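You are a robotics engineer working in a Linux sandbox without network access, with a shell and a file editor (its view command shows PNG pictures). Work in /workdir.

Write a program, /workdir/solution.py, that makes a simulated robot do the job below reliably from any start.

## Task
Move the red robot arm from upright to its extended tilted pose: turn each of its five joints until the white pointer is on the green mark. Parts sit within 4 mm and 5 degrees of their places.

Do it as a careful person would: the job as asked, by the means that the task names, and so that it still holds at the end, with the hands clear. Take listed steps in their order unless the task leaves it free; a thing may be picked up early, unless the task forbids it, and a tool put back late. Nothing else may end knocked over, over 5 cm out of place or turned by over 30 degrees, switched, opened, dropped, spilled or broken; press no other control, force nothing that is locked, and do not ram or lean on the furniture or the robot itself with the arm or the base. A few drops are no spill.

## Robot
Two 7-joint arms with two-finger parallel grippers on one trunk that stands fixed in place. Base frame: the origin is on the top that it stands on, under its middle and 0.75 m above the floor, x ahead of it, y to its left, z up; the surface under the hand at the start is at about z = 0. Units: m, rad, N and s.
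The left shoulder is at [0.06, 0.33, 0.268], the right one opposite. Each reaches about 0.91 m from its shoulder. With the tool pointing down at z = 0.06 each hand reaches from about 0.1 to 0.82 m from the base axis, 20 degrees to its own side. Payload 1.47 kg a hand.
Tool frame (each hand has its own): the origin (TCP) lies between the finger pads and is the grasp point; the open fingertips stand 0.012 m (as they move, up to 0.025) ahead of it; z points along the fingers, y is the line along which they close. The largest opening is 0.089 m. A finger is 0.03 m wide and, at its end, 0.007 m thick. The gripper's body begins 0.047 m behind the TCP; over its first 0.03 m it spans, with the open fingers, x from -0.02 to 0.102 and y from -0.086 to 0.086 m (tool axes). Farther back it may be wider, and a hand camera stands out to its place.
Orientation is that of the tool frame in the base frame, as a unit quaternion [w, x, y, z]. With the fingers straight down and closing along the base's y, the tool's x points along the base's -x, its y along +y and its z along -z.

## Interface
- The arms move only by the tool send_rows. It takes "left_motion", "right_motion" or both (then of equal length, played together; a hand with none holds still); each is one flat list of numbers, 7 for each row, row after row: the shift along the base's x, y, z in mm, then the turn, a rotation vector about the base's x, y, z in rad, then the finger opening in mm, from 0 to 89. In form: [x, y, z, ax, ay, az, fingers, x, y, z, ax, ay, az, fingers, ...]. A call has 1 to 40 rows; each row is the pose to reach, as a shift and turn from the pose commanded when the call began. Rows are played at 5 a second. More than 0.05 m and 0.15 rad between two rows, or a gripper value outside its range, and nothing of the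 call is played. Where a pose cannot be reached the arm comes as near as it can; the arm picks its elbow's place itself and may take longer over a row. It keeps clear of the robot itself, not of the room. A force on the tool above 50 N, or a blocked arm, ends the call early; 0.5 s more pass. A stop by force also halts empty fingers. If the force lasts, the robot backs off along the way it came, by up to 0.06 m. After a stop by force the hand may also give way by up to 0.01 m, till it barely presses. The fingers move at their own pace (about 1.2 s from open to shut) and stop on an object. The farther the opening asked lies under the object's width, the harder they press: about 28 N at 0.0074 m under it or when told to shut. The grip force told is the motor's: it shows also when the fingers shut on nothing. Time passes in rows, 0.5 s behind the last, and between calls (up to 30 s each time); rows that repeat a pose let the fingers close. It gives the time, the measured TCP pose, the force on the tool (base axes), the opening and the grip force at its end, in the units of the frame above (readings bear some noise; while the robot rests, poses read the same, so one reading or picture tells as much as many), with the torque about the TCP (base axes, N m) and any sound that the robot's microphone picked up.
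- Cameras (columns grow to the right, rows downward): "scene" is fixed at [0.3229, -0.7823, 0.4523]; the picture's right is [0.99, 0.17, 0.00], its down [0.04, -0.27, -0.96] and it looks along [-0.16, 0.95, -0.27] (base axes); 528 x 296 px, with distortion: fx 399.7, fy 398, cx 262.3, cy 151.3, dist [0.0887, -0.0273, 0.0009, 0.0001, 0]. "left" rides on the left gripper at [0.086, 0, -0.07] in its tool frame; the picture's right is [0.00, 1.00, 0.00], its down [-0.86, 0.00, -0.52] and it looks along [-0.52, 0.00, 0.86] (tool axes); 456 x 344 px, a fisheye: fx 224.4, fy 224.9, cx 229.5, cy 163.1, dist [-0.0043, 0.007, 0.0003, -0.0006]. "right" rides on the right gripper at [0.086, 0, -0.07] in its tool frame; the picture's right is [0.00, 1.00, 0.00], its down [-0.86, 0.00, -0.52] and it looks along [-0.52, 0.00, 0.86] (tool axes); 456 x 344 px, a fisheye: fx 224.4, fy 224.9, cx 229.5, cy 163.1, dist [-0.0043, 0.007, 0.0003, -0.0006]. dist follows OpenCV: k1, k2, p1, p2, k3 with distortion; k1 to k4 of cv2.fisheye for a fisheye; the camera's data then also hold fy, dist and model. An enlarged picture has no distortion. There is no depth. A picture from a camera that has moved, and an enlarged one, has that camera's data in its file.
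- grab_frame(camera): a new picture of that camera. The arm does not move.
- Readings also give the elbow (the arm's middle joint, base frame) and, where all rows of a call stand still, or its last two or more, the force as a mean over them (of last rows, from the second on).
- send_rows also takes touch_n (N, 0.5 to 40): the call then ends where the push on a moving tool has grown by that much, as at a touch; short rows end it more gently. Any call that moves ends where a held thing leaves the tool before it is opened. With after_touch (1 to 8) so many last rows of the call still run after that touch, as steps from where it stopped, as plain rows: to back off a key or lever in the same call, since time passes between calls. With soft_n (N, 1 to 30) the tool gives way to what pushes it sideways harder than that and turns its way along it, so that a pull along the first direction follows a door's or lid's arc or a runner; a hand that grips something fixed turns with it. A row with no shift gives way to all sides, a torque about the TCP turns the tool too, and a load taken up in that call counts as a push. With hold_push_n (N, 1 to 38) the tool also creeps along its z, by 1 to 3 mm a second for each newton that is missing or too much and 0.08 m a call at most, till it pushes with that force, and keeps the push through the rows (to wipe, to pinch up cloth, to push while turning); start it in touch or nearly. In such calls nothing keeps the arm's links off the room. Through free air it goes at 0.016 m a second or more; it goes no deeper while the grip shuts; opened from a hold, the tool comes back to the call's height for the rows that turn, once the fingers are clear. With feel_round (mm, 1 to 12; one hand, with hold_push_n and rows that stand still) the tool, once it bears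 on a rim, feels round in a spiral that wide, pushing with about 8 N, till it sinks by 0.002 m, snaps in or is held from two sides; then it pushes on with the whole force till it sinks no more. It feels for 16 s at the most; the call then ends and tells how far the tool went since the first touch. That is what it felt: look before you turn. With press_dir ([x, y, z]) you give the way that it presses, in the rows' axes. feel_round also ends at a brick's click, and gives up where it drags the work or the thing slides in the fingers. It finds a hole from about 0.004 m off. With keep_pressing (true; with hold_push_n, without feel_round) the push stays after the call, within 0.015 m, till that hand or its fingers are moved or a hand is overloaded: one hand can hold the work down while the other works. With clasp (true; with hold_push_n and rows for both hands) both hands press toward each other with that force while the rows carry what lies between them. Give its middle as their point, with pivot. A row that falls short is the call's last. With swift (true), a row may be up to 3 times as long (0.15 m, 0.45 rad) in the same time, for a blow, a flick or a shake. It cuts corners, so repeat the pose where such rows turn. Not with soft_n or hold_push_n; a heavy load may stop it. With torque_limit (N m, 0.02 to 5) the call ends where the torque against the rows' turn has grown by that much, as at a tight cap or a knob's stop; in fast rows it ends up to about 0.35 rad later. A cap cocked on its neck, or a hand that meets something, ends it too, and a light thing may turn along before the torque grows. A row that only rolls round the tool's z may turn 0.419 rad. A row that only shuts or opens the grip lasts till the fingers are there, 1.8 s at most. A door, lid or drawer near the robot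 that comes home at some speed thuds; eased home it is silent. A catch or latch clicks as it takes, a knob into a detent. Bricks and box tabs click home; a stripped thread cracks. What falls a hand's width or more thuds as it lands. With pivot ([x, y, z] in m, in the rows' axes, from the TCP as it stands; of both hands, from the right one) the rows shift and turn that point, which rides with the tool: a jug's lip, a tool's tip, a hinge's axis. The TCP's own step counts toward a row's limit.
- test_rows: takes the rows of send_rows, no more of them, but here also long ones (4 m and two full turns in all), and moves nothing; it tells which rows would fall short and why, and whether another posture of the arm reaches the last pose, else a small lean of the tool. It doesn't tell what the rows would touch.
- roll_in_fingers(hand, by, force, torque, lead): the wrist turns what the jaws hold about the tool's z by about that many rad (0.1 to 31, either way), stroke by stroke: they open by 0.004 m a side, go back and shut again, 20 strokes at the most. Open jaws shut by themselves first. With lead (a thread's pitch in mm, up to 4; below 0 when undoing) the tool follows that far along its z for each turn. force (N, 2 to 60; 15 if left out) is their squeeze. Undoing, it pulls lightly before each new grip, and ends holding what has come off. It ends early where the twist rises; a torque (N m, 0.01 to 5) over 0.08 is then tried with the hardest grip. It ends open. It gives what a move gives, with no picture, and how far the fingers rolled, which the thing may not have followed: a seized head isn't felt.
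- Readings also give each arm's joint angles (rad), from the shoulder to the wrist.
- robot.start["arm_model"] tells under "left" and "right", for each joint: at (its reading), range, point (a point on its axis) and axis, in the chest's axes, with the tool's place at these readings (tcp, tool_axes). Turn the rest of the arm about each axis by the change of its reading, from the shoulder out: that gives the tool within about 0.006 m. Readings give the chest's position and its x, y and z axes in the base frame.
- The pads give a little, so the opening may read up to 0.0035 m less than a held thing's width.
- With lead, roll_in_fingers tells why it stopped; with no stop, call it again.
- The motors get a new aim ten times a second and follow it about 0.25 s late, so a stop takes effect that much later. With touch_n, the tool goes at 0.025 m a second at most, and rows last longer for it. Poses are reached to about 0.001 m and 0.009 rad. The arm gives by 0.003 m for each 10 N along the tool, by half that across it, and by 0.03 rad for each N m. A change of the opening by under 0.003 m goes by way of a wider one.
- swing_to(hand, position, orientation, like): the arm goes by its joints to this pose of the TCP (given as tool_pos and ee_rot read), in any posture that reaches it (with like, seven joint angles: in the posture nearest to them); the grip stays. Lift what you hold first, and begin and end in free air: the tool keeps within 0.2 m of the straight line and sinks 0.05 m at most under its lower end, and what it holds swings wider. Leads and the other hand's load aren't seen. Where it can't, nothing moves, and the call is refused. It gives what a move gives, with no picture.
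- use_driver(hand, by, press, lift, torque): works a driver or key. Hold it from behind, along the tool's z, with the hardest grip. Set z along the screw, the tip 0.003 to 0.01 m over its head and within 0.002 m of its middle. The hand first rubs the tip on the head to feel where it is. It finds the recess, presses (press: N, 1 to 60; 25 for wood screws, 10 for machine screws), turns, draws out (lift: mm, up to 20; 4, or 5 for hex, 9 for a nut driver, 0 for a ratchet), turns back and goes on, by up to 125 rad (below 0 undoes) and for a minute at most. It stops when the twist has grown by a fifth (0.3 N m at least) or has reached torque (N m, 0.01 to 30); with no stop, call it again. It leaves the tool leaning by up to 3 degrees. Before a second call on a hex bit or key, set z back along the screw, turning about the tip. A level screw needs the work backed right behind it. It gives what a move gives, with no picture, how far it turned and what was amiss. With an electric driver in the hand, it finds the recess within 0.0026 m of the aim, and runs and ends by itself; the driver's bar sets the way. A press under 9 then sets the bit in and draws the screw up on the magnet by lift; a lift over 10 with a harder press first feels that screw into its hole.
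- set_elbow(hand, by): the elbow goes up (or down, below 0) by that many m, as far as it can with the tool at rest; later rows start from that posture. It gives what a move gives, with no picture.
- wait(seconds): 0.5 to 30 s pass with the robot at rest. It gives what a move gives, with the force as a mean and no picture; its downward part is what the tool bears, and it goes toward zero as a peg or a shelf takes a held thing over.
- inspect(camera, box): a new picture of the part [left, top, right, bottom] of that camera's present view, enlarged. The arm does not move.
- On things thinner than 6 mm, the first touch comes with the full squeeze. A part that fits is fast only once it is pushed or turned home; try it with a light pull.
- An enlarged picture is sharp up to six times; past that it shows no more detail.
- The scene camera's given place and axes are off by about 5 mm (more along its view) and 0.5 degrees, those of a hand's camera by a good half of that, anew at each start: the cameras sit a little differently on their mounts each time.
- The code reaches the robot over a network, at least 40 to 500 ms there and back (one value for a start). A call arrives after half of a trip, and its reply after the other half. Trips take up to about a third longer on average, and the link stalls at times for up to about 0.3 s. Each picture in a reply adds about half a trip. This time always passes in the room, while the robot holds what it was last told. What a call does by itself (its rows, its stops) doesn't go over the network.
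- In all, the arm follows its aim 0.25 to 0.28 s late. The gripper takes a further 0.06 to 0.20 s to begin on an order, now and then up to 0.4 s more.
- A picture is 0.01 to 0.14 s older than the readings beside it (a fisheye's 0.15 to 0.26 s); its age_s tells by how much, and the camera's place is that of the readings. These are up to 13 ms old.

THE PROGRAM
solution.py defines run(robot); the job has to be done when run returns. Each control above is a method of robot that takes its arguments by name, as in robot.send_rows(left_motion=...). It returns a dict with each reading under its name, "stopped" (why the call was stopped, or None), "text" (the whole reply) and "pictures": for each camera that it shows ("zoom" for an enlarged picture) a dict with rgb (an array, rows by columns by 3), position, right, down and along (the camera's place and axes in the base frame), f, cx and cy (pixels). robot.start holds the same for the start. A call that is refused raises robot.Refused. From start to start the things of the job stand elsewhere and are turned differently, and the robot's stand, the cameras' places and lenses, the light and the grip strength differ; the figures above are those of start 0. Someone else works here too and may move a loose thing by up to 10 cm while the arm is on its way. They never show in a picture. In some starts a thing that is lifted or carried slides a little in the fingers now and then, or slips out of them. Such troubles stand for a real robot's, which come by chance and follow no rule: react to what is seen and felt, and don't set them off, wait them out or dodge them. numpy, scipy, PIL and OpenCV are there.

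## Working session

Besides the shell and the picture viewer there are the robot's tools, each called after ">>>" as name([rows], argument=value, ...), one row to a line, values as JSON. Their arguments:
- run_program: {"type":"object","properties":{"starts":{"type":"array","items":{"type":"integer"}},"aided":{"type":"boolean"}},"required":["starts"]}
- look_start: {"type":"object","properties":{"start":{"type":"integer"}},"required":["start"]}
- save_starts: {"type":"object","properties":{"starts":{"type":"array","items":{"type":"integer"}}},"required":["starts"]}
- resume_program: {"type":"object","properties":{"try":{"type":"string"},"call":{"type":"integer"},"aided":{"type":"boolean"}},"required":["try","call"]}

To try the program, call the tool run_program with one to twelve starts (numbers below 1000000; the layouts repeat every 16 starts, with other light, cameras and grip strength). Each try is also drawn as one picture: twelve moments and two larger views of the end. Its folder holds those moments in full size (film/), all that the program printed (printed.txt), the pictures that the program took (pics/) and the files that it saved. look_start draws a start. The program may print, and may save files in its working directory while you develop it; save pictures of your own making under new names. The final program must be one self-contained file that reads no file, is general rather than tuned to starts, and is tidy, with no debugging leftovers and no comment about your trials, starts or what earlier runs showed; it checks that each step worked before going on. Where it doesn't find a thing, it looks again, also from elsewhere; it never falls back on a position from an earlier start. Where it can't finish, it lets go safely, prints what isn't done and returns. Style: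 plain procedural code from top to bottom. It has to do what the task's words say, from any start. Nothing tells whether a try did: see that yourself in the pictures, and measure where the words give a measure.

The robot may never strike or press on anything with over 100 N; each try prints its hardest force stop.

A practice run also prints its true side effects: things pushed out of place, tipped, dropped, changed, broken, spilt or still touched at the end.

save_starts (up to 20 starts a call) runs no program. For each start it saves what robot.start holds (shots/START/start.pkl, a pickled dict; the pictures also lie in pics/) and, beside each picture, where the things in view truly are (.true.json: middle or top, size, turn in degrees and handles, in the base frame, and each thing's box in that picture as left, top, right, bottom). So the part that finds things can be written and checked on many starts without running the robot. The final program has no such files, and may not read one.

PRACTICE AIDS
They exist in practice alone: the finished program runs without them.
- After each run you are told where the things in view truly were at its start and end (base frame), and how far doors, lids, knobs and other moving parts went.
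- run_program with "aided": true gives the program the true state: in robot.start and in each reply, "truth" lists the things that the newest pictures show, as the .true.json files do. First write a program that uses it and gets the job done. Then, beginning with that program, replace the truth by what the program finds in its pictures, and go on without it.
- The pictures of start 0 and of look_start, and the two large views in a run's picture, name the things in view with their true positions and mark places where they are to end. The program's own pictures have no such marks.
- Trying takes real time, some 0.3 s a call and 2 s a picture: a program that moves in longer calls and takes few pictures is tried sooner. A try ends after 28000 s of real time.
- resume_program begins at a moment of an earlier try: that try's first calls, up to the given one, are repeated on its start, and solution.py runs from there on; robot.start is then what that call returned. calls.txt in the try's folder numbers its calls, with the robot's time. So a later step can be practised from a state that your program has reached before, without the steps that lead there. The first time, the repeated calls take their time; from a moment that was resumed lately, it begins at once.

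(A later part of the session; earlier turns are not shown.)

>>> run_program(starts=[4,12,14,1], aided=true)

```text
start 4: the program ran to its end; ended at 414 s after 245 calls; force stops 0; side effects: none; picture: runs/010_start4/film.png
truly, at the start (base frame, m): robot arm middle [0.227, 0.045, 0.05], turned 10.0 degrees; forearm middle [0.208, -0.014, 0.268], turned to -0.4 degrees (shut -30.0, open 80.0); upper arm middle [0.221, 0.045, 0.209], turned to -0.8 degrees (shut -70.0, open 25.0); wrist middle [0.145, -0.066, 0.265], turned to -0.2 degrees (shut -90.0, open 60.0); monitor middle [0.624, 0.027, 0.347], turned to 0.0 degrees (shut -12.0, open 12.0); gripper middle [0.117, -0.105, 0.263], turned to -0.0 degrees (shut -30.0, open 150.0); monitor power button middle [0.602, -0.203, 0.213], slid to -0.0 (shut 0.0, open 0.002); ctrl key middle [0.471, 0.171, 0.03], slid to -0.0 (shut 0.0, open 0.004); function key middle [0.471, 0.147, 0.03], slid to -0.0 (shut 0.0, open 0.004); shift key middle [0.49, 0.161, 0.032], slid to -0.0 (shut 0.0, open 0.004); caps lock key middle [0.509, 0.166, 0.033], slid to -0.0 (shut 0.0, open 0.004); alt key middle [0.471, 0.123, 0.03], slid to -0.0 (shut 0.0, open 0.004); letter z key middle [0.49, 0.13, 0.032], slid to -0.0 (shut 0.0, open 0.004); tab key middle [0.528, 0.168, 0.035], slid to -0.0 (shut 0.0, open 0.004); letter a key middle [0.509, 0.14, 0.033], slid to -0.0 (shut 0.0, open 0.004); arm turret middle [0.21, 0.056, 0.119], turned to 45.7 degrees (shut -100.0, open 100.0)
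truly, at the end (base frame, m): robot arm middle [0.197, 0.048, 0.048], turned 28.0 degrees; lamp head middle [0.434, -0.198, 0.678], turned to 0.0 degrees (shut -25.0, open 25.0); upper door latch middle [0.429, -0.365, 0.184], turned to 0.0 degrees (shut 0.0, open 90.0)
truly, parts that move: forearm turns from -30 (shut) to 80 (open) degrees: -0.4 at the start, -0.7 to 49.1 on the way, 47.3 at the end; upper arm turns from -70 (shut) to 25 (open) degrees: -0.8 at the start, -33.8 to -0.8 on the way, -33.8 at the end; wrist turns from -90 (shut) to 60 (open) degrees: -0.2 at the start, -52.7 to 0.1 on the way, -52.3 at the end; monitor turns from -12 (shut) to 12 (open) degrees: 0 at the start, 0 to 0 on the way, 0 at the end; gripper turns from -30 (shut) to 150 (open) degrees: -0 at the start, -0 to 91 on the way, 91 at the end; monitor power button slides from 0 (shut) to 2 (open) mm: -0 at the start, -0 to -0 on the way, -0 at the end; ctrl key slides from 0 (shut) to 4 (open) mm: -0 at the start, -0 to -0 on the way, -0 at the end; function key slides from 0 (shut) to 4 (open) mm: -0 at the start, -0 to -0 on the way, -0 at the end
   #63 t114 send_rows right [0.1959, -0.064, 0.0428] F[-0.3, -1.2, 0.7] open 0.0002 q[ 1.3 -0.2 -0.2  2.9  0.4  0.5  1.3] rows 6 STOP stopped in row 6 (right hand): the f
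PUSH right [55. 75.  0.] [-0. -1. -0.] 0.022 total [ 0.  -0.1] -0.0 room -22
   #76 t136 send_rows right [0.2198, -0.0582, 0.043] F[0.4, -0.5, 0.3] open 0.0002 q[ 1.2 -0.1 -0.2  2.8  0.4  0.5  1.2] rows 6 STOP stopped in row 6 (right hand): the fo
PUSH right [30. 75.  0.] [-0. -1. -0.] 0.026 total [ 0.  -0.1] 0.0 room -23
PUSH left [-85. -55.  -0.] [1. 0. 0.] 0.026 total [-15.5  -7.6] 4.6 room -9
PUSH right [-55.  75.   0.] [-0. -1. -0.] 0.026 total [-25.9   1.5] 16.7 room 10
PUSH right [-55.  75.   0.] [-0. -1. -0.] 0.006 total [-26.4   1.9] 17.6 room 12
ORDER 3 2 4 4 1 room 12
cpu 72 wall 660
['LOOK True b [200.8  47.6  14.2] tilt [-0.2 -7.8] yaw 207.5 q [  0.6 -34.2  48.2 -52.7  90.8] marks [  0.  -35.   50.  -54.5  90.5] [2 2 2 2 2] sd [0.3 0.2 0.2 0.4 1.3]']

start 12: the program ran to its end; ended at 252 s after 125 calls; force stops 0; side effects: none; picture: runs/010_start12/film.png
truly, at the start (base frame, m): robot arm middle [0.161, -0.013, 0.05], turned 71.0 degrees; gripper middle [0.225, -0.178, 0.271], turned to -0.0 degrees (shut -30.0, open 150.0); wrist middle [0.205, -0.134, 0.271], turned to -0.2 degrees (shut -90.0, open 60.0); forearm middle [0.191, -0.054, 0.271], turned to -0.3 degrees (shut -30.0, open 80.0); monitor middle [0.574, -0.023, 0.347], turned to 0.0 degrees (shut -12.0, open 12.0); monitor power button middle [0.552, -0.252, 0.213], slid to -0.0 (shut 0.0, open 0.002); upper arm middle [0.149, -0.014, 0.208], turned to -0.5 degrees (shut -70.0, open 25.0); upper door latch middle [0.379, -0.415, 0.184], turned to 0.0 degrees (shut 0.0, open 90.0); ctrl key middle [0.421, 0.121, 0.03], slid to -0.0 (shut 0.0, open 0.004); function key middle [0.421, 0.097, 0.03], slid to -0.0 (shut 0.0, open 0.004); shift key middle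 [0.44, 0.111, 0.032], slid to -0.0 (shut 0.0, open 0.004); caps lock key middle [0.459, 0.116, 0.033], slid to -0.0 (shut 0.0, open 0.004); alt key middle [0.421, 0.073, 0.03], slid to -0.0 (shut 0.0, open 0.004); letter z key middle [0.44, 0.08, 0.032], slid to -0.0 (shut 0.0, open 0.004); letter a key middle [0.459, 0.09, 0.033], slid to -0.0 (shut 0.0, open 0.004); tab key middle [0.478, 0.118, 0.035], slid to -0.0 (shut 0.0, open 0.004)
truly, at the end (base frame, m): robot arm middle [0.144, -0.008, 0.049], turned 64.0 degrees; upper door latch middle [0.379, -0.415, 0.184], turned to 0.0 degrees (shut 0.0, open 90.0); gripper middle [0.032, -0.174, 0.248], turned to -0.0 degrees (shut -30.0, open 150.0); wrist middle [0.054, -0.131, 0.254], turned to -0.9 degrees (shut -90.0, open 60.0); forearm middle [0.107, -0.07, 0.264], turned to -0.7 degrees (shut -30.0, open 80.0); monitor power button middle [0.552, -0.252, 0.213], slid to -0.0 (shut 0.0, open 0.002); computer side door middle [0.512, -0.422, 0.106], turned to 0.0 degrees (shut 0.0, open 50.0)
truly, parts that move: gripper turns from -30 (shut) to 150 (open) degrees: -0 at the start, -0 to -0 on the way, -0 at the end; wrist turns from -90 (shut) to 60 (open) degrees: -0.2 at the start, -0.9 to -0.2 on the way, -0.9 at the end; forearm turns from -30 (shut) to 80 (open) degrees: -0.3 at the start, -0.7 to -0.3 on the way, -0.7 at the end; monitor turns from -12 (shut) to 12 (open) degrees: 0 at the start, 0 to 0 on the way, 0 at the end; monitor power button slides from 0 (shut) to 2 (open) mm: -0 at the start, -0 to -0 on the way, -0 at the end; upper arm turns from -70 (shut) to 25 (open) degrees: -0.5 at the start, -0.8 to -0.5 on the way, -0.8 at the end; upper door latch turns from 0 (shut) to 90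 (open) degrees: 0 at the start, 0 to 0 on the way, 0 at the end; ctrl key slides from 0 (shut) to 4 (open) mm: -0 at the start, -0 to -0 on the way, -0 at the end
PUSH left [55. 75.  0.] [-0. -1. -0.] 0.026 total [-7.9  2. ] -5.4 room -1
PUSH left [55. 75.  0.] [-0. -1. -0.] 0.014 total [-9.9  2.8] -6.2 room 2
PUSH left [30. 75.  0.] [-0. -1. -0.] 0.014 total [-11.3   3.2] -6.1 room 2
PUSH left [55. 75.  0.] [-0. -1. -0.] 0.014 total [-13.1   3.7] -6.7 room 5
PUSH left [55. 75.  0.] [-0. -1. -0.] 0.010 total [-13.3   3.8] -6.7 room 4
Stopped: there is no room to turn the remaining joints
Not done: the shoulder is 33 degrees off its mark.
Not done: the elbow is 51 degrees off its mark.
Not done: the wrist is 51 degrees off its mark.
Not done: the claw roll is 91 degrees off its mark.
cpu 167 wall 527
['LOOK True b [149.8  -7.7  14.2] tilt [ 0.1 -8.6] yaw 243.9 q [-0.1 -0.9 -0.7 -0.7 -0.6] marks [  0.  -34.   50.  -52.   90.5] [2 2 2 1 2] sd [0.4 0.3 0.3 0.4 0.9]']

start 14: the program ran to its end; ended at 325 s after 266 calls; force stops 0; side effects: none; picture: runs/010_start14/film.png
truly, at the start (base frame, m): robot arm middle [0.197, -0.076, 0.051], turned 143.0 degrees; gripper middle [0.378, -0.051, 0.27], turned to -0.0 degrees (shut -30.0, open 150.0); wrist middle [0.329, -0.057, 0.27], turned to -0.1 degrees (shut -90.0, open 60.0); upper door latch middle [0.429, -0.465, 0.184], turned to 0.0 degrees (shut 0.0, open 90.0); monitor middle [0.624, -0.073, 0.347], turned to 0.0 degrees (shut -12.0, open 12.0); forearm middle [0.249, -0.046, 0.271], turned to -0.4 degrees (shut -30.0, open 80.0); computer side door middle [0.562, -0.472, 0.106], turned to 0.0 degrees (shut 0.0, open 50.0); upper arm middle [0.198, -0.077, 0.21], turned to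 -0.0 degrees (shut -70.0, open 25.0); lower door latch middle [0.429, -0.465, 0.031], turned to -0.0 degrees (shut 0.0, open 90.0); computer middle [0.567, -0.542, 0.101], turned -92.0 degrees; letter v key middle [0.49, -0.027, 0.032], slid to -0.0 (shut 0.0, open 0.004); letter c key middle [0.49, -0.008, 0.032], slid to -0.0 (shut 0.0, open 0.004); letter b key middle [0.49, -0.046, 0.032], slid to -0.0 (shut 0.0, open 0.004); space key middle [0.471, -0.049, 0.031], slid to -0.0 (shut 0.0, open 0.004); letter f key middle [0.509, -0.017, 0.033], slid to -0.0 (shut 0.0, open 0.004); letter g key middle [0.509, -0.036, 0.033], slid to -0.0 (shut 0.0, open 0.004)
truly, at the end (base frame, m): robot arm middle [0.197, -0.076, 0.051], turned 143.0 degrees; wrist middle [0.359, -0.194, 0.269], turned to -56.4 degrees (shut -90.0, open 60.0); gripper middle [0.387, -0.217, 0.236], turned to 90.8 degrees (shut -30.0, open 150.0); forearm middle [0.313, -0.133, 0.262], turned to 48.8 degrees (shut -30.0, open 80.0); upper door latch middle [0.429, -0.465, 0.184], turned to 0.0 degrees (shut 0.0, open 90.0); upper arm middle [0.228, -0.1, 0.198], turned to -34.4 degrees (shut -70.0, open 25.0)
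truly, parts that move: gripper turns from -30 (shut) to 150 (open) degrees: -0 at the start, -0 to 91.5 on the way, 90.8 at the end; wrist turns from -90 (shut) to 60 (open) degrees: -0.1 at the start, -59.5 to 1.3 on the way, -56.4 at the end; upper door latch turns from 0 (shut) to 90 (open) degrees: 0 at the start, 0 to 0 on the way, 0 at the end; monitor turns from -12 (shut) to 12 (open) degrees: 0 at the start, 0 to 0 on the way, 0 at the end; forearm turns from -30 (shut) to 80 (open) degrees: -0.4 at the start, -1 to 48.8 on the way, 48.8 at the end; computer side door turns from 0 (shut) to 50 (open) degrees: 0 at the start, 0 to 0 on the way, 0 at the end; upper arm turns from -70 (shut) to 25 (open) degrees: -0 at the start, -34.4 to 0.4 on the way, -34.4 at the end; lower door latch turns from 0 (shut) to 90 (open) degrees: -0 at the start, -0 to -0 on the way, -0 at the end
ORDER 4 4 0 3 1 2 room 200
ORDER 3 1 2 room 201
TURNED 3 False [ -0.2 -35.1  50.3 -22.5  -1. ]
ORDER 3 1 2 room 201
TURNED 3 False [ -0.3 -35.1  50.2 -22.   -1.1]
ORDER 3 1 2 room 200
ORDER 3 room 201
cpu 74 wall 563
['LOOK True b [198.4 -76.3  15.9] tilt [ 0.1 -0.1] yaw 323.1 q [  0.4 -34.5  48.9 -56.4  90.7] marks [  0.  -35.   49.5 -55.5  90. ] [2 2 2 2 2] sd [0.3 0.2 0.2 0.3 1.1]']

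start 1: the program ran to its end; ended at 217 s after 152 calls; force stops 0; side effects: none; picture: runs/010_start1/film.png
truly, at the start (base frame, m): robot arm middle [0.24, 0.019, 0.051], turned 165.0 degrees; gripper middle [0.397, 0.111, 0.27], turned to -0.0 degrees (shut -30.0, open 150.0); wrist middle [0.354, 0.088, 0.27], turned to -0.1 degrees (shut -90.0, open 60.0); forearm middle [0.276, 0.067, 0.271], turned to -0.4 degrees (shut -30.0, open 80.0); upper arm middle [0.24, 0.018, 0.21], turned to -0.0 degrees (shut -70.0, open 25.0); monitor middle [0.624, 0.027, 0.347], turned to 0.0 degrees (shut -12.0, open 12.0); arm turret middle [0.249, 0.003, 0.121], turned to 45.0 degrees (shut -100.0, open 100.0); upper door latch middle [0.429, -0.365, 0.184], turned to 0.0 degrees (shut 0.0, open 90.0); ctrl key middle [0.471, 0.171, 0.03], slid to -0.0 (shut 0.0, open 0.004); function key middle [0.471, 0.147, 0.03], slid to -0.0 (shut 0.0, open 0.004); alt key middle [0.471, 0.123, 0.03], slid to -0.0 (shut 0.0, open 0.004); shift key middle [0.49, 0.161, 0.032], slid to -0.0 (shut 0.0, open 0.004); letter z key middle [0.49, 0.13, 0.032], slid to -0.0 (shut 0.0, open 0.004); letter x key middle [0.49, 0.111, 0.032], slid to -0.0 (shut 0.0, open 0.004); caps lock key middle [0.509, 0.166, 0.033], slid to -0.0 (shut 0.0, open 0.004); letter a key middle [0.509, 0.14, 0.033], slid to -0.0 (shut 0.0, open 0.004)
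truly, at the end (base frame, m): robot arm middle [0.24, 0.019, 0.051], turned 165.0 degrees; upper door latch middle [0.429, -0.365, 0.184], turned to 0.0 degrees (shut 0.0, open 90.0); wrist middle [0.429, -0.032, 0.279], turned to -54.5 degrees (shut -90.0, open 60.0); forearm middle [0.365, 0.009, 0.267], turned to 51.1 degrees (shut -30.0, open 80.0)
truly, parts that move: gripper turns from -30 (shut) to 150 (open) degrees: -0 at the start, -0 to 91.1 on the way, 90.9 at the end; wrist turns from -90 (shut) to 60 (open) degrees: -0.1 at the start, -54.5 to 0.9 on the way, -54.5 at the end; forearm turns from -30 (shut) to 80 (open) degrees: -0.4 at the start, -1 to 51.1 on the way, 51.1 at the end; upper arm turns from -70 (shut) to 25 (open) degrees: -0 at the start, -33.5 to 0.4 on the way, -33.1 at the end; monitor turns from -12 (shut) to 12 (open) degrees: 0 at the start, 0 to 0 on the way, 0 at the end; arm turret turns from -100 (shut) to 100 (open) degrees: 45 at the start, -0.7 to 45 on the way, -0.7 at the end; upper door latch turns from 0 (shut) to 90 (open) degrees: 0 at the start, 0 to 0 on the way, 0 at the end; ctrl key slides from 0 (shut) to 4 (open) mm: -0 at the start, -0 to -0 on the way, -0 at the end
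ORDER 4 4 0 3 1 2 room 245
cpu 41 wall 375
['LOOK True b [240.7  18.   15.5] tilt [ 0.1 -0.2] yaw 345.5 q [ -0.6 -33.2  51.3 -54.6  90.5] marks [  0.  -35.   50.  -54.5  90. ] [2 2 2 2 2] sd [0.3 0.2 0.2 0.3 1. ]']
```

```bash
cd /workdir; cat > w/lg.py <<'E'
import sys,re
f=sys.argv[1]; a=int(sys.argv[2]); b=int(sys.argv[3]); n=0; mode=sys.argv[4] if len(sys.argv)>4 else ''
for l in open(f'/workdir/runs/{f}/log.txt'):
    m=re.match(r'\s+#(\d+)',l)
    if m: n=int(m.group(1))
    if a<=n<=b:
        l=l.strip()
        if l.startswith('fit') and ('True' in l or 'f' not in mode) or 'every row' in l: continue
        if l.startswith('TRUE'):
            if 't' in mode: print('  '+re.sub(r' +',' ',l.split('|')[0]))
            continue
        if l.startswith('LOOK'): l=l.split(' sd')[0] if 'm' in mode else l.split(' marks')[0]
        if 'swing_to' in l and 's' not in mode and 'STOP' not in l and 'REF' not in l: continue
        if 'q' not in mode: l=re.sub(r' q\[[^]]*\]','',l)
        print(re.sub(r' +',' ',l).replace('send_rows ','')[:230])
E
python w/lg.py 010_start4 55 125 t; echo; python w/lg.py 010_start12 50 80 t
```

```text
#55 t100 right [0.1585, 0.0117, 0.3343] F[0.1, -0.1, 0.8] open 0.0002 rows 1
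LOOK True b [229. 46. 14.5] tilt [ 0. -1.5] yaw 189.6 q [-0.1 -0.9 -0.2 -0.5 0.1]
  TRUE b [228.4 45.5 15. ] tilt [-0. -1.7] yaw -170.3 q [-0.1 -0.8 -0.4 -0.4 -0. ] 
#63 t114 right [0.1959, -0.064, 0.0428] F[-0.3, -1.2, 0.7] open 0.0002 rows 6 STOP stopped in row 6 (right hand): the force on the tool changed by as much as was asked; the commanded pose now lies on the row's line, as far along a
#64 t119 right [0.1958, -0.0633, 0.1416] F[-0.2, -0.5, -1.8] open 0.0002 rows 4
LOOK True b [229. 45.9 14.5] tilt [ 0. -1.5] yaw 189.6 q [-0.1 -0.9 -0.2 -0.5 0.2]
  TRUE b [228.3 45.5 15.1] tilt [-0. -1.6] yaw -170.3 q [-0.1 -0.8 -0.5 -0.4 -0. ] 
PUSH right [55. 75. 0.] [-0. -1. -0.] 0.022 total [ 0. -0.1] -0.0 room -22
LOOK True b [228.9 45.8 14.5] tilt [ 0. -1.6] yaw 189.6 q [-0.1 -0.9 -0.2 -0.5 0.2]
  TRUE b [228.3 45.5 15.1] tilt [-0. -1.6] yaw -170.3 q [-0.1 -0.8 -0.5 -0.4 -0. ] 
#76 t136 right [0.2198, -0.0582, 0.043] F[0.4, -0.5, 0.3] open 0.0002 rows 6 STOP stopped in row 6 (right hand): the force on the tool changed by as much as was asked; the commanded pose now lies on the row's line, as far along as
#77 t141 right [0.2192, -0.0589, 0.1411] F[0.6, 0.8, 0.3] open 0.0002 rows 4
LOOK True b [228.9 45.9 14.5] tilt [ 0. -1.6] yaw 189.6 q [-0.1 -0.9 -0.2 -0.6 0.3]
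  TRUE b [228.3 45.5 15.1] tilt [-0. -1.6] yaw -170.3 q [-0.1 -0.8 -0.5 -0.4 -0. ] 
PUSH right [30. 75. 0.] [-0. -1. -0.] 0.026 total [ 0. -0.1] 0.0 room -23
#85 t155 left [0.2516, 0.3847, 0.469] F[0.1, 0.8, 0.0] open 0.0 rows 1
LOOK True b [228.6 44.9 14.5] tilt [-0. -1.6] yaw 189.6 q [-0.1 -0.8 -0.2 -0.6 0.3]
  TRUE b [228.3 45.5 15.1] tilt [-0. -1.6] yaw -170.3 q [-0.1 -0.8 -0.5 -0.4 -0. ] 
#93 t169 left [0.3252, 0.1177, 0.0407] F[-0.2, 1.0, 0.5] open 0.0 rows 6
#94 t171 left [0.2978, 0.1103, 0.0447] F[10.0, 5.0, 4.9] open 0.0 rows 2
#95 t172 left [0.3, 0.1114, 0.0413] F[-0.5, -0.1, 0.0] open 0.0 rows 1
#96 t177 left [0.3004, 0.1117, 0.1413] F[-0.5, 0.6, 0.8] open 0.0 rows 5
LOOK True b [213.1 37.4 14. ] tilt [-0.2 -2.2] yaw 194.2 q [-0.4 -0.9 -0.3 -0.7 0.3]
  TRUE b [211. 38.5 12.8] tilt [-0.5 -0. ] yaw -170.3 q [-0.1 -0.8 -0.5 -0.4 -0. ] 
PUSH left [-85. -55. -0.] [1. 0. 0.] 0.026 total [-15.5 -7.6] 4.6 room -9
LOOK True b [213. 38. 14.3] tilt [-0.1 -2.2] yaw 194.1 q [-0.3 -0.9 -0.3 -0.6 0.4]
  TRUE b [211.7 38.9 13.5] tilt [-0. -1.] yaw -169.0 q [-0.1 -0.8 -0.5 -0.5 -0. ] 
#111 t200 right [0.2905, -0.0427, 0.0422] F[-0.2, 0.7, 0.7] open 0.0002 rows 5
#112 t202 right [0.2859, -0.012, 0.0435] F[4.2, -6.1, 2.4] open 0.0002 rows 2
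#113 t203 right [0.2846, -0.0173, 0.042] F[-0.7, -0.1, -0.2] open 0.0002 rows 1
#114 t208 right [0.2842, -0.0178, 0.1423] F[0.2, 1.2, -1.1] open 0.0002 rows 4
LOOK True b [202.6 47.1 13.7] tilt [ 0. -8.1] yaw 206.2 q [ 0.1 -1.1 -0. -0.8 0.5]
  TRUE b [193.8 44.3 11.9] tilt [-2.1 -1.9] yaw -159.7 q [-0.1 -0.9 -0.6 -0.5 -0. ] 
PUSH right [-55. 75. 0.] [-0. -1. -0.] 0.026 total [-25.9 1.5] 16.7 room 10
LOOK True b [202.6 47.3 13.7] tilt [-0. -8.] yaw 206.2 q [ 0.1 -1.1 -0. -0.8 0.6]
  TRUE b [193.8 44.3 11.9] tilt [-2.1 -1.9] yaw -159.7 q [-0.1 -0.9 -0.6 -0.5 -0. ] 

#55 t104 left [0.2433, -0.0974, 0.0457] F[-0.7, 0.2, 0.2] open 0.0 rows 6
#56 t106 left [0.2188, -0.0924, 0.0515] F[8.2, -8.3, 5.1] open 0.0 rows 2
#57 t107 left [0.2205, -0.0908, 0.0486] F[2.4, -4.1, 1.7] open 0.0 rows 1
#58 t112 left [0.2193, -0.0874, 0.1461] F[-0.2, -0.1, 0.6] open 0.0 rows 5
LOOK True b [155.7 -9.8 14.5] tilt [ 0.5 -8.7] yaw 245.1 q [-0.1 -0.9 -0.4 -0.5 -0.4]
  TRUE b [155. -9.7 14.3] tilt [ 0.5 -8.6] yaw -114.7 q [-0.2 -0.7 -0.5 -0.5 -0. ] 
PUSH left [55. 75. 0.] [-0. -1. -0.] 0.026 total [-7.9 2. ] -5.4 room -1
LOOK True b [155.6 -9.8 14.6] tilt [ 0.4 -8.7] yaw 245.1 q [-0.1 -0.8 -0.5 -0.5 -0.4]
  TRUE b [155. -9.7 14.3] tilt [ 0.5 -8.6] yaw -114.7 q [-0.2 -0.7 -0.5 -0.5 -0. ] 
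#70 t129 left [0.2265, -0.1031, 0.0475] F[0.3, -0.3, -0.4] open 0.0 rows 6
#71 t131 left [0.214, -0.0973, 0.0514] F[12.2, -6.9, -2.4] open 0.0 rows 1
#72 t132 left [0.2144, -0.098, 0.0499] F[2.4, -1.4, 2.3] open 0.0 rows 1
#73 t137 left [0.2144, -0.0959, 0.1478] F[-0.8, -0.4, -0.3] open 0.0 rows 5
LOOK True b [153.6 -9.1 14.5] tilt [ 0.3 -8.7] yaw 244.3 q [ 0. -0.9 -0.6 -0.5 -0.5]
  TRUE b [153. -9.6 14.4] tilt [ 0.4 -8.6] yaw -115.4 q [-0.2 -0.7 -0.6 -0.6 -0. ] 
PUSH left [55. 75. 0.] [-0. -1. -0.] 0.014 total [-9.9 2.8] -6.2 room 2
LOOK True b [153.5 -8.9 14.5] tilt [ 0.3 -8.7] yaw 244.4 q [-0.1 -0.8 -0.6 -0.5 -0.5]
  TRUE b [153. -9.6 14.4] tilt [ 0.4 -8.6] yaw -115.4 q [-0.2 -0.7 -0.6 -0.6 -0. ] 
```

View /workdir/runs/010_start4/film.png

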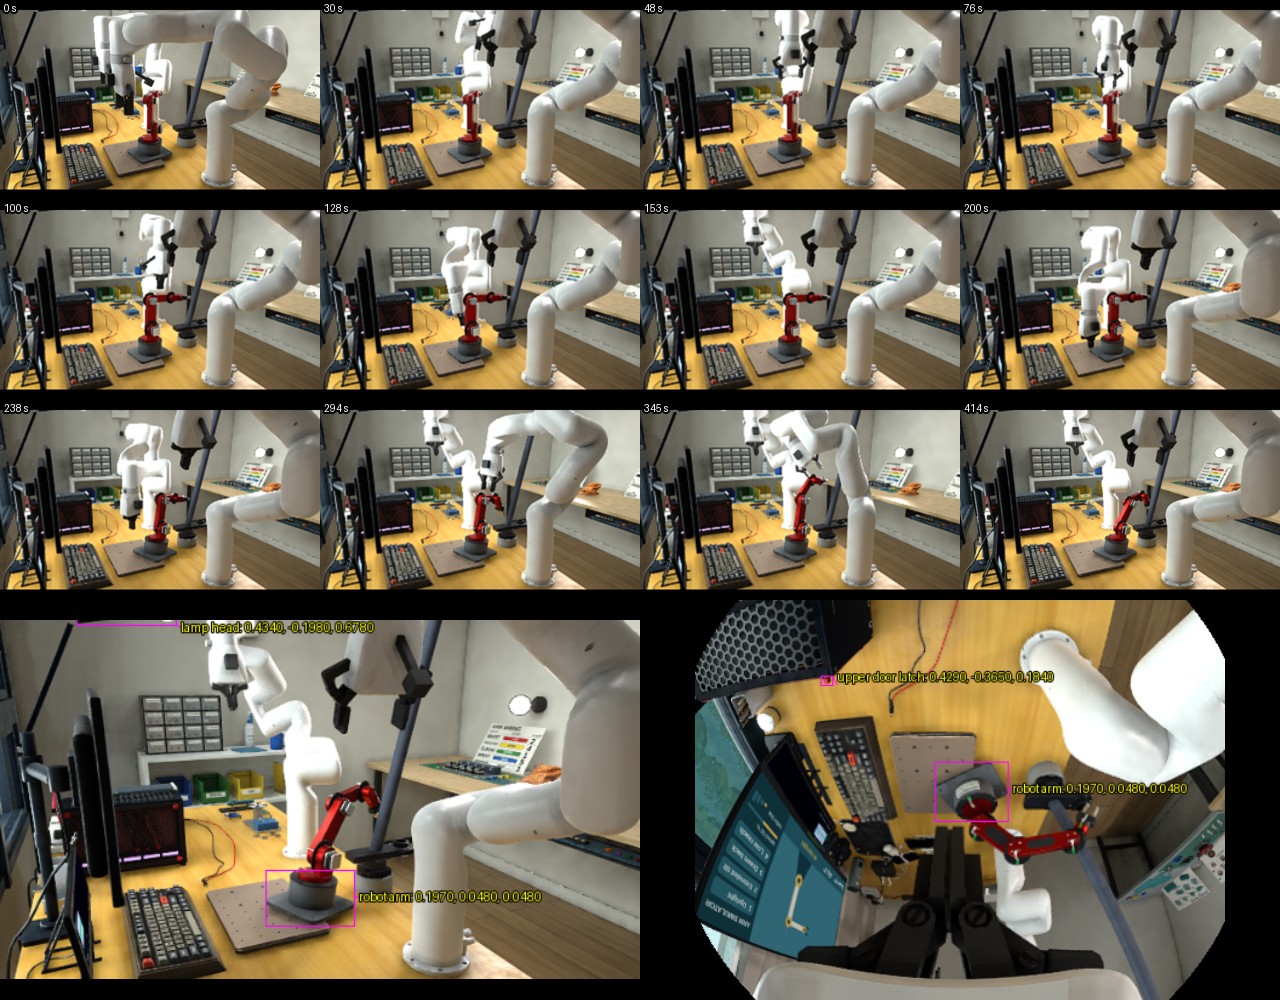

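```bash
cd /workdir; grep -n '^TURN' runs/010_start14/log.txt | cut -c1-80; awk '/^TURN 3/{p=1} /^TURN 1/{p=0} p' runs/010_start14/log.txt | grep -vE '^  TRUE|every row|fit.*True' | sed 's/ q\[[^]]*\]//; s/b \[.*yaw//; s/  */ /g; s/ sd .*//' | cut -c1-170 | head -70
```

```text
34:TURN 4 error 90.9
51:TURNED 4 True [-45.2 -35.   50.1 -69.8  45.1]
52:TURN 4 error 45.1
70:TURNED 4 True [-45.  -34.9  49.7 -70.5  -0.9]
71:TURN 0 error -45.0
86:TURNED 0 True [ -0.3 -34.8  50.5 -70.8  -0.8]
87:TURN 3 error -70.8
102:TURNED 3 True [ -0.3 -35.   50.7 -22.6  -0.8]
114:TURN 3 error -21.7
130:TURNED 3 False [ -0.2 -35.1  50.3 -22.5  -1. ]
132:TURN 3 error -22.5
150:TURNED 3 False [ -0.3 -35.1  50.2 -22.   -1.1]
152:TURN 3 error -22.0
170:TURNED 3 True [ -0.5 -35.4  50.1   1.8  -1. ]
171:TURN 1 error -35.4
188:TURNED 1 True [-0.3 -0.7 50.4  1.6 -0.9]
189:TURN 2 error 50.4
205:TURNED 2 True [-0.4 -0.6  0.7  2.6 -1.1]
207:TURN 3 error 2.6
224:TURNED 3 True [-0.2 -0.5  0.7  1.  -0.3]
TURN 3 error -70.8
 #105 t135 swing_to right [0.3423, -0.1825, 0.3357] F[-1.3, -0.9, -0.4] open 0.0438 like-miss 0.01 
LOOK True 323.1 q [ 0.3 -0.2 -0.5 1.2 91.2] marks [ 0. -35. 50. -69.5 90.5] [2 2 2 0 2]
 #112 t139 send_rows right [0.3428, -0.1835, 0.3305] F[0.2, -0.4, 0.2] open 0.0467 rows 1 
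 #113 t142 send_rows right [0.3541, -0.1927, 0.2775] F[0.1, 0.0, -0.1] open 0.0467 rows 3 
 #114 t143 send_rows right [0.3543, -0.1923, 0.278] F[0.0, 0.4, 0.1] open 0.0201 rows 1 
 #115 t146 send_rows right [0.3466, -0.1874, 0.2318] F[-1.8, -0.1, 1.3] open 0.0201 rows 10 
 #116 t147 send_rows right [0.3466, -0.1874, 0.2318] F[0.1, -1.1, 0.3] open 0.0471 rows 1 
 #117 t150 send_rows right [0.3643, -0.1992, 0.2884] F[-0.5, -0.1, 0.1] open 0.0471 rows 3 
LOOK True 323.0 q [ 0.3 -0. -0.7 -34.9 91.3] marks [ 0. -35. 50. -57.5 90.5] [2 2 2 1 2]
TURNED 3 True [ -0.3 -35. 50.7 -22.6 -0.8]
 #123 t155 send_rows right [0.3641, -0.1992, 0.2881] F[0.0, -0.4, 0.4] open 0.0888 rows 1 
 #124 t158 swing_to right [0.1836, 0.0592, 0.2959] F[0.9, 1.5, 0.4] open 0.0888 like-miss 0.04 
 #125 t160 swing_to right [0.3062, 0.0082, 0.3173] F[-0.1, 0.8, 0.5] open 0.0888 like-miss 0.00 
LOOK True 322.9 q [ 0.3 -0. -0.7 -34.8 91.3] marks [ 0. -35. 49.5 -56.5 90.5] [2 2 2 1 2]
 #131 t166 swing_to right [0.2212, -0.0008, 0.3476] F[0.6, 0.2, -0.8] open 0.0888 like-miss 0.05 
LOOK True 323.0 q [ 0.3 -0.1 -0.7 -34.8 91.3] marks [ 0. -35. 50. -56.5 90.5] [2 2 2 2 2]
ORDER 3 1 2 room 201
TURN 3 error -21.7
 #137 t172 send_rows right [0.2213, -0.0004, 0.348] F[-0.3, 0.1, -0.3] open 0.0476 rows 1 
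 #138 t173 swing_to right [0.2203, 0.0181, 0.3833] F[-0.4, 0.0, -0.1] open 0.0476 like-miss 0.01 
 #139 t176 swing_to right [0.3376, -0.181, 0.2891] F[0.1, -0.1, -0.6] open 0.0476 like-miss 0.05 
LOOK True 323.0 q [ 0.3 -0. -0.8 -34.8 91.4] marks [ 0. -35. 49.5 -56.5 90.5] [2 2 2 2 2]
 #146 t179 send_rows right [0.3389, -0.1805, 0.283] F[-0.1, 0.0, -0.1] open 0.0472 rows 1 
 #147 t182 send_rows right [0.3446, -0.1862, 0.2298] F[0.2, 0.8, 0.4] open 0.0472 rows 3 
 #148 t183 send_rows right [0.3452, -0.1864, 0.2293] F[2.6, -1.3, -0.1] open 0.0296 rows 1 
 #149 t184 send_rows right [0.3439, -0.1861, 0.2304] F[0.5, 0.0, 0.5] open 0.0468 rows 1 
 #150 t187 send_rows right [0.3369, -0.1787, 0.29] F[0.2, 0.2, 0.4] open 0.0468 rows 3 
LOOK True 322.9 q [ 0.2 0.1 -0.8 -34. 91.5] marks [ 0. -35. 49.5 -56.5 90.5] [2 2 2 2 2]
TURNED 3 False [ -0.2 -35.1 50.3 -22.5 -1. ]
ORDER 3 1 2 room 201
TURN 3 error -22.5
 #156 t194 swing_to right [0.2505, -0.3845, 0.4693] F[0.4, 0.4, -0.4] open 0.0468 like-miss 0.87 
 #157 t196 swing_to right [0.2505, -0.3839, 0.4698] F[0.2, -0.5, -0.3] open 0.0468 like-miss 0.34 
 #158 t197 send_rows left [0.2511, 0.3846, 0.4694] F[0.3, -0.8, 0.5] open 0.0469 rows 1 
 #159 t200 swing_to left [0.1313, 0.1451, 0.4739] F[0.0, 0.0, -0.5] open 0.0469 like-miss 0.07 
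 #160 t202 swing_to left [0.3374, -0.1797, 0.2906] F[0.4, -0.2, -0.4] open 0.0469 like-miss 0.03 
LOOK True 322.9 q [ 0.1 0.1 -0.8 -34. 91.5] marks [ 0. -35. 49.5 -56.5 90.5] [2 2 2 2 2]
 #167 t206 send_rows left [0.3378, -0.1815, 0.2846] F[0.1, -1.0, 0.4] open 0.0469 rows 1 
 #168 t208 send_rows left [0.3451, -0.1866, 0.2317] F[1.1, 0.7, 0.1] open 0.0469 rows 3 
 #169 t210 send_rows left [0.3457, -0.1872, 0.2313] F[2.4, -2.2, 0.4] open 0.0276 rows 1 
 #170 t211 send_rows left [0.3448, -0.1866, 0.2321] F[0.1, -1.0, -1.3] open 0.0471 rows 1 
 #171 t214 send_rows left [0.337, -0.1787, 0.2913] F[-0.6, -0.4, 1.0] open 0.0471 rows 3 
LOOK True 323.0 q [ 0.3 0.1 -0.7 -34.5 91.6] marks [ 0. -35. 49.5 -56.5 90.5] [2 2 2 2 2]
TURNED 3 False [ -0.3 -35.1 50.2 -22. -1.1]
ORDER 3 1 2 room 200
TURN 3 error -22.0
 #177 t223 swing_to left [0.2508, 0.3848, 0.4695] F[0.0, -0.1, 0.7] open 0.0471 like-miss 0.87 
 #178 t224 swing_to left [0.2508, 0.3848, 0.4697] F[-0.5, -0.5, 0.9] open 0.0471 like-miss 0.34 
 #179 t226 swing_to right [0.2701, -0.1798, 0.3795] F[1.2, -0.3, -0.4] open 0.0468 like-miss 0.07 
 #180 t227 swing_to right [0.3372, -0.1804, 0.2905] F[0.4, -0.4, 0.0] open 0.0468 like-miss 0.04 
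LOOK True 323.0 q [ 0.2 0.2 -0.8 -34.4 91.7] marks [ 0. -35. 49.5 -56.5 90.5] [2 2 2 2 2]
 #187 t231 send_rows right [0.338, -0.1806, 0.2849] F[-1.0, 1.0, 0.2] open 0.0468 rows 1 
 #188 t233 send_rows right [0.3446, -0.1874, 0.2303] F[0.9, 0.3, -0.7] open 0.0468 rows 3 
 #189 t235 send_rows right [0.3448, -0.1872, 0.2303] F[-0.7, -0.8, 0.4] open 0.0197 rows 1 
 #190 t237 send_rows right [0.3281, -0.1739, 0.2091] F[0.6, -1.0, -0.3] open 0.0197 rows 6 
 #191 t238 send_rows right [0.3281, -0.1739, 0.2091] F[-0.2, -0.6, 0.7] open 0.0471 rows 1 
 #192 t241 send_rows right [0.341, -0.1798, 0.2692] F[0.1, -0.8, -0.4] open 0.0471 rows 3 
LOOK True 323.0 q [ 0.5 0.4 -0.6 -58.3 91.5] marks [ 0. -35. 49.5 -56.5 90.5] [2 2 2 2 2]
TURNED 3 True [ -0.5 -35.4 50.1 1.8 -1. ]
TURN 3 error 2.6
 #237 t293 send_rows right [0.3024, -0.1274, 0.3319] F[0.4, -0.3, 0.6] open 0.0694 rows 1 
 #238 t295 swing_to right [0.4032, -0.1548, 0.3698] F[-1.5, -0.6, -0.7] open 0.0694 like-miss 0.03 
 #239 t296 swing_to right [0.403, -0.1549, 0.2558] F[0.9, -0.1, -0.7] open 0.0694 like-miss 0.04 
LOOK True 323.2 q [ 0.4 -34.5 48.8 -58.3 90.9] marks [ 0. -35. 49.5 -55.5 90.5] [2 2 2 2 2]
 #246 t299 send_rows right [0.4022, -0.1603, 0.254] F[1.0, -0.6, 0.0] open 0.0694 rows 1 
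 #247 t302 send_rows right [0.3888, -0.2095, 0.2337] F[-0.4, -0.4, -0.3] open 0.0694 rows 3 
 #248 t304 send_rows right [0.3888, -0.2094, 0.2341] F[0.4, 0.8, 0.0] open 0.0441 rows 1 
 #249 t305 send_rows right [0.3905, -0.2106, 0.2367] F[0.0, -0.8, -2.5] open 0.0441 rows 1 
 #250 t306 send_rows right [0.3905, -0.2106, 0.2367] F[0.1, 0.7, -0.5] open 0.0699 rows 1 
```

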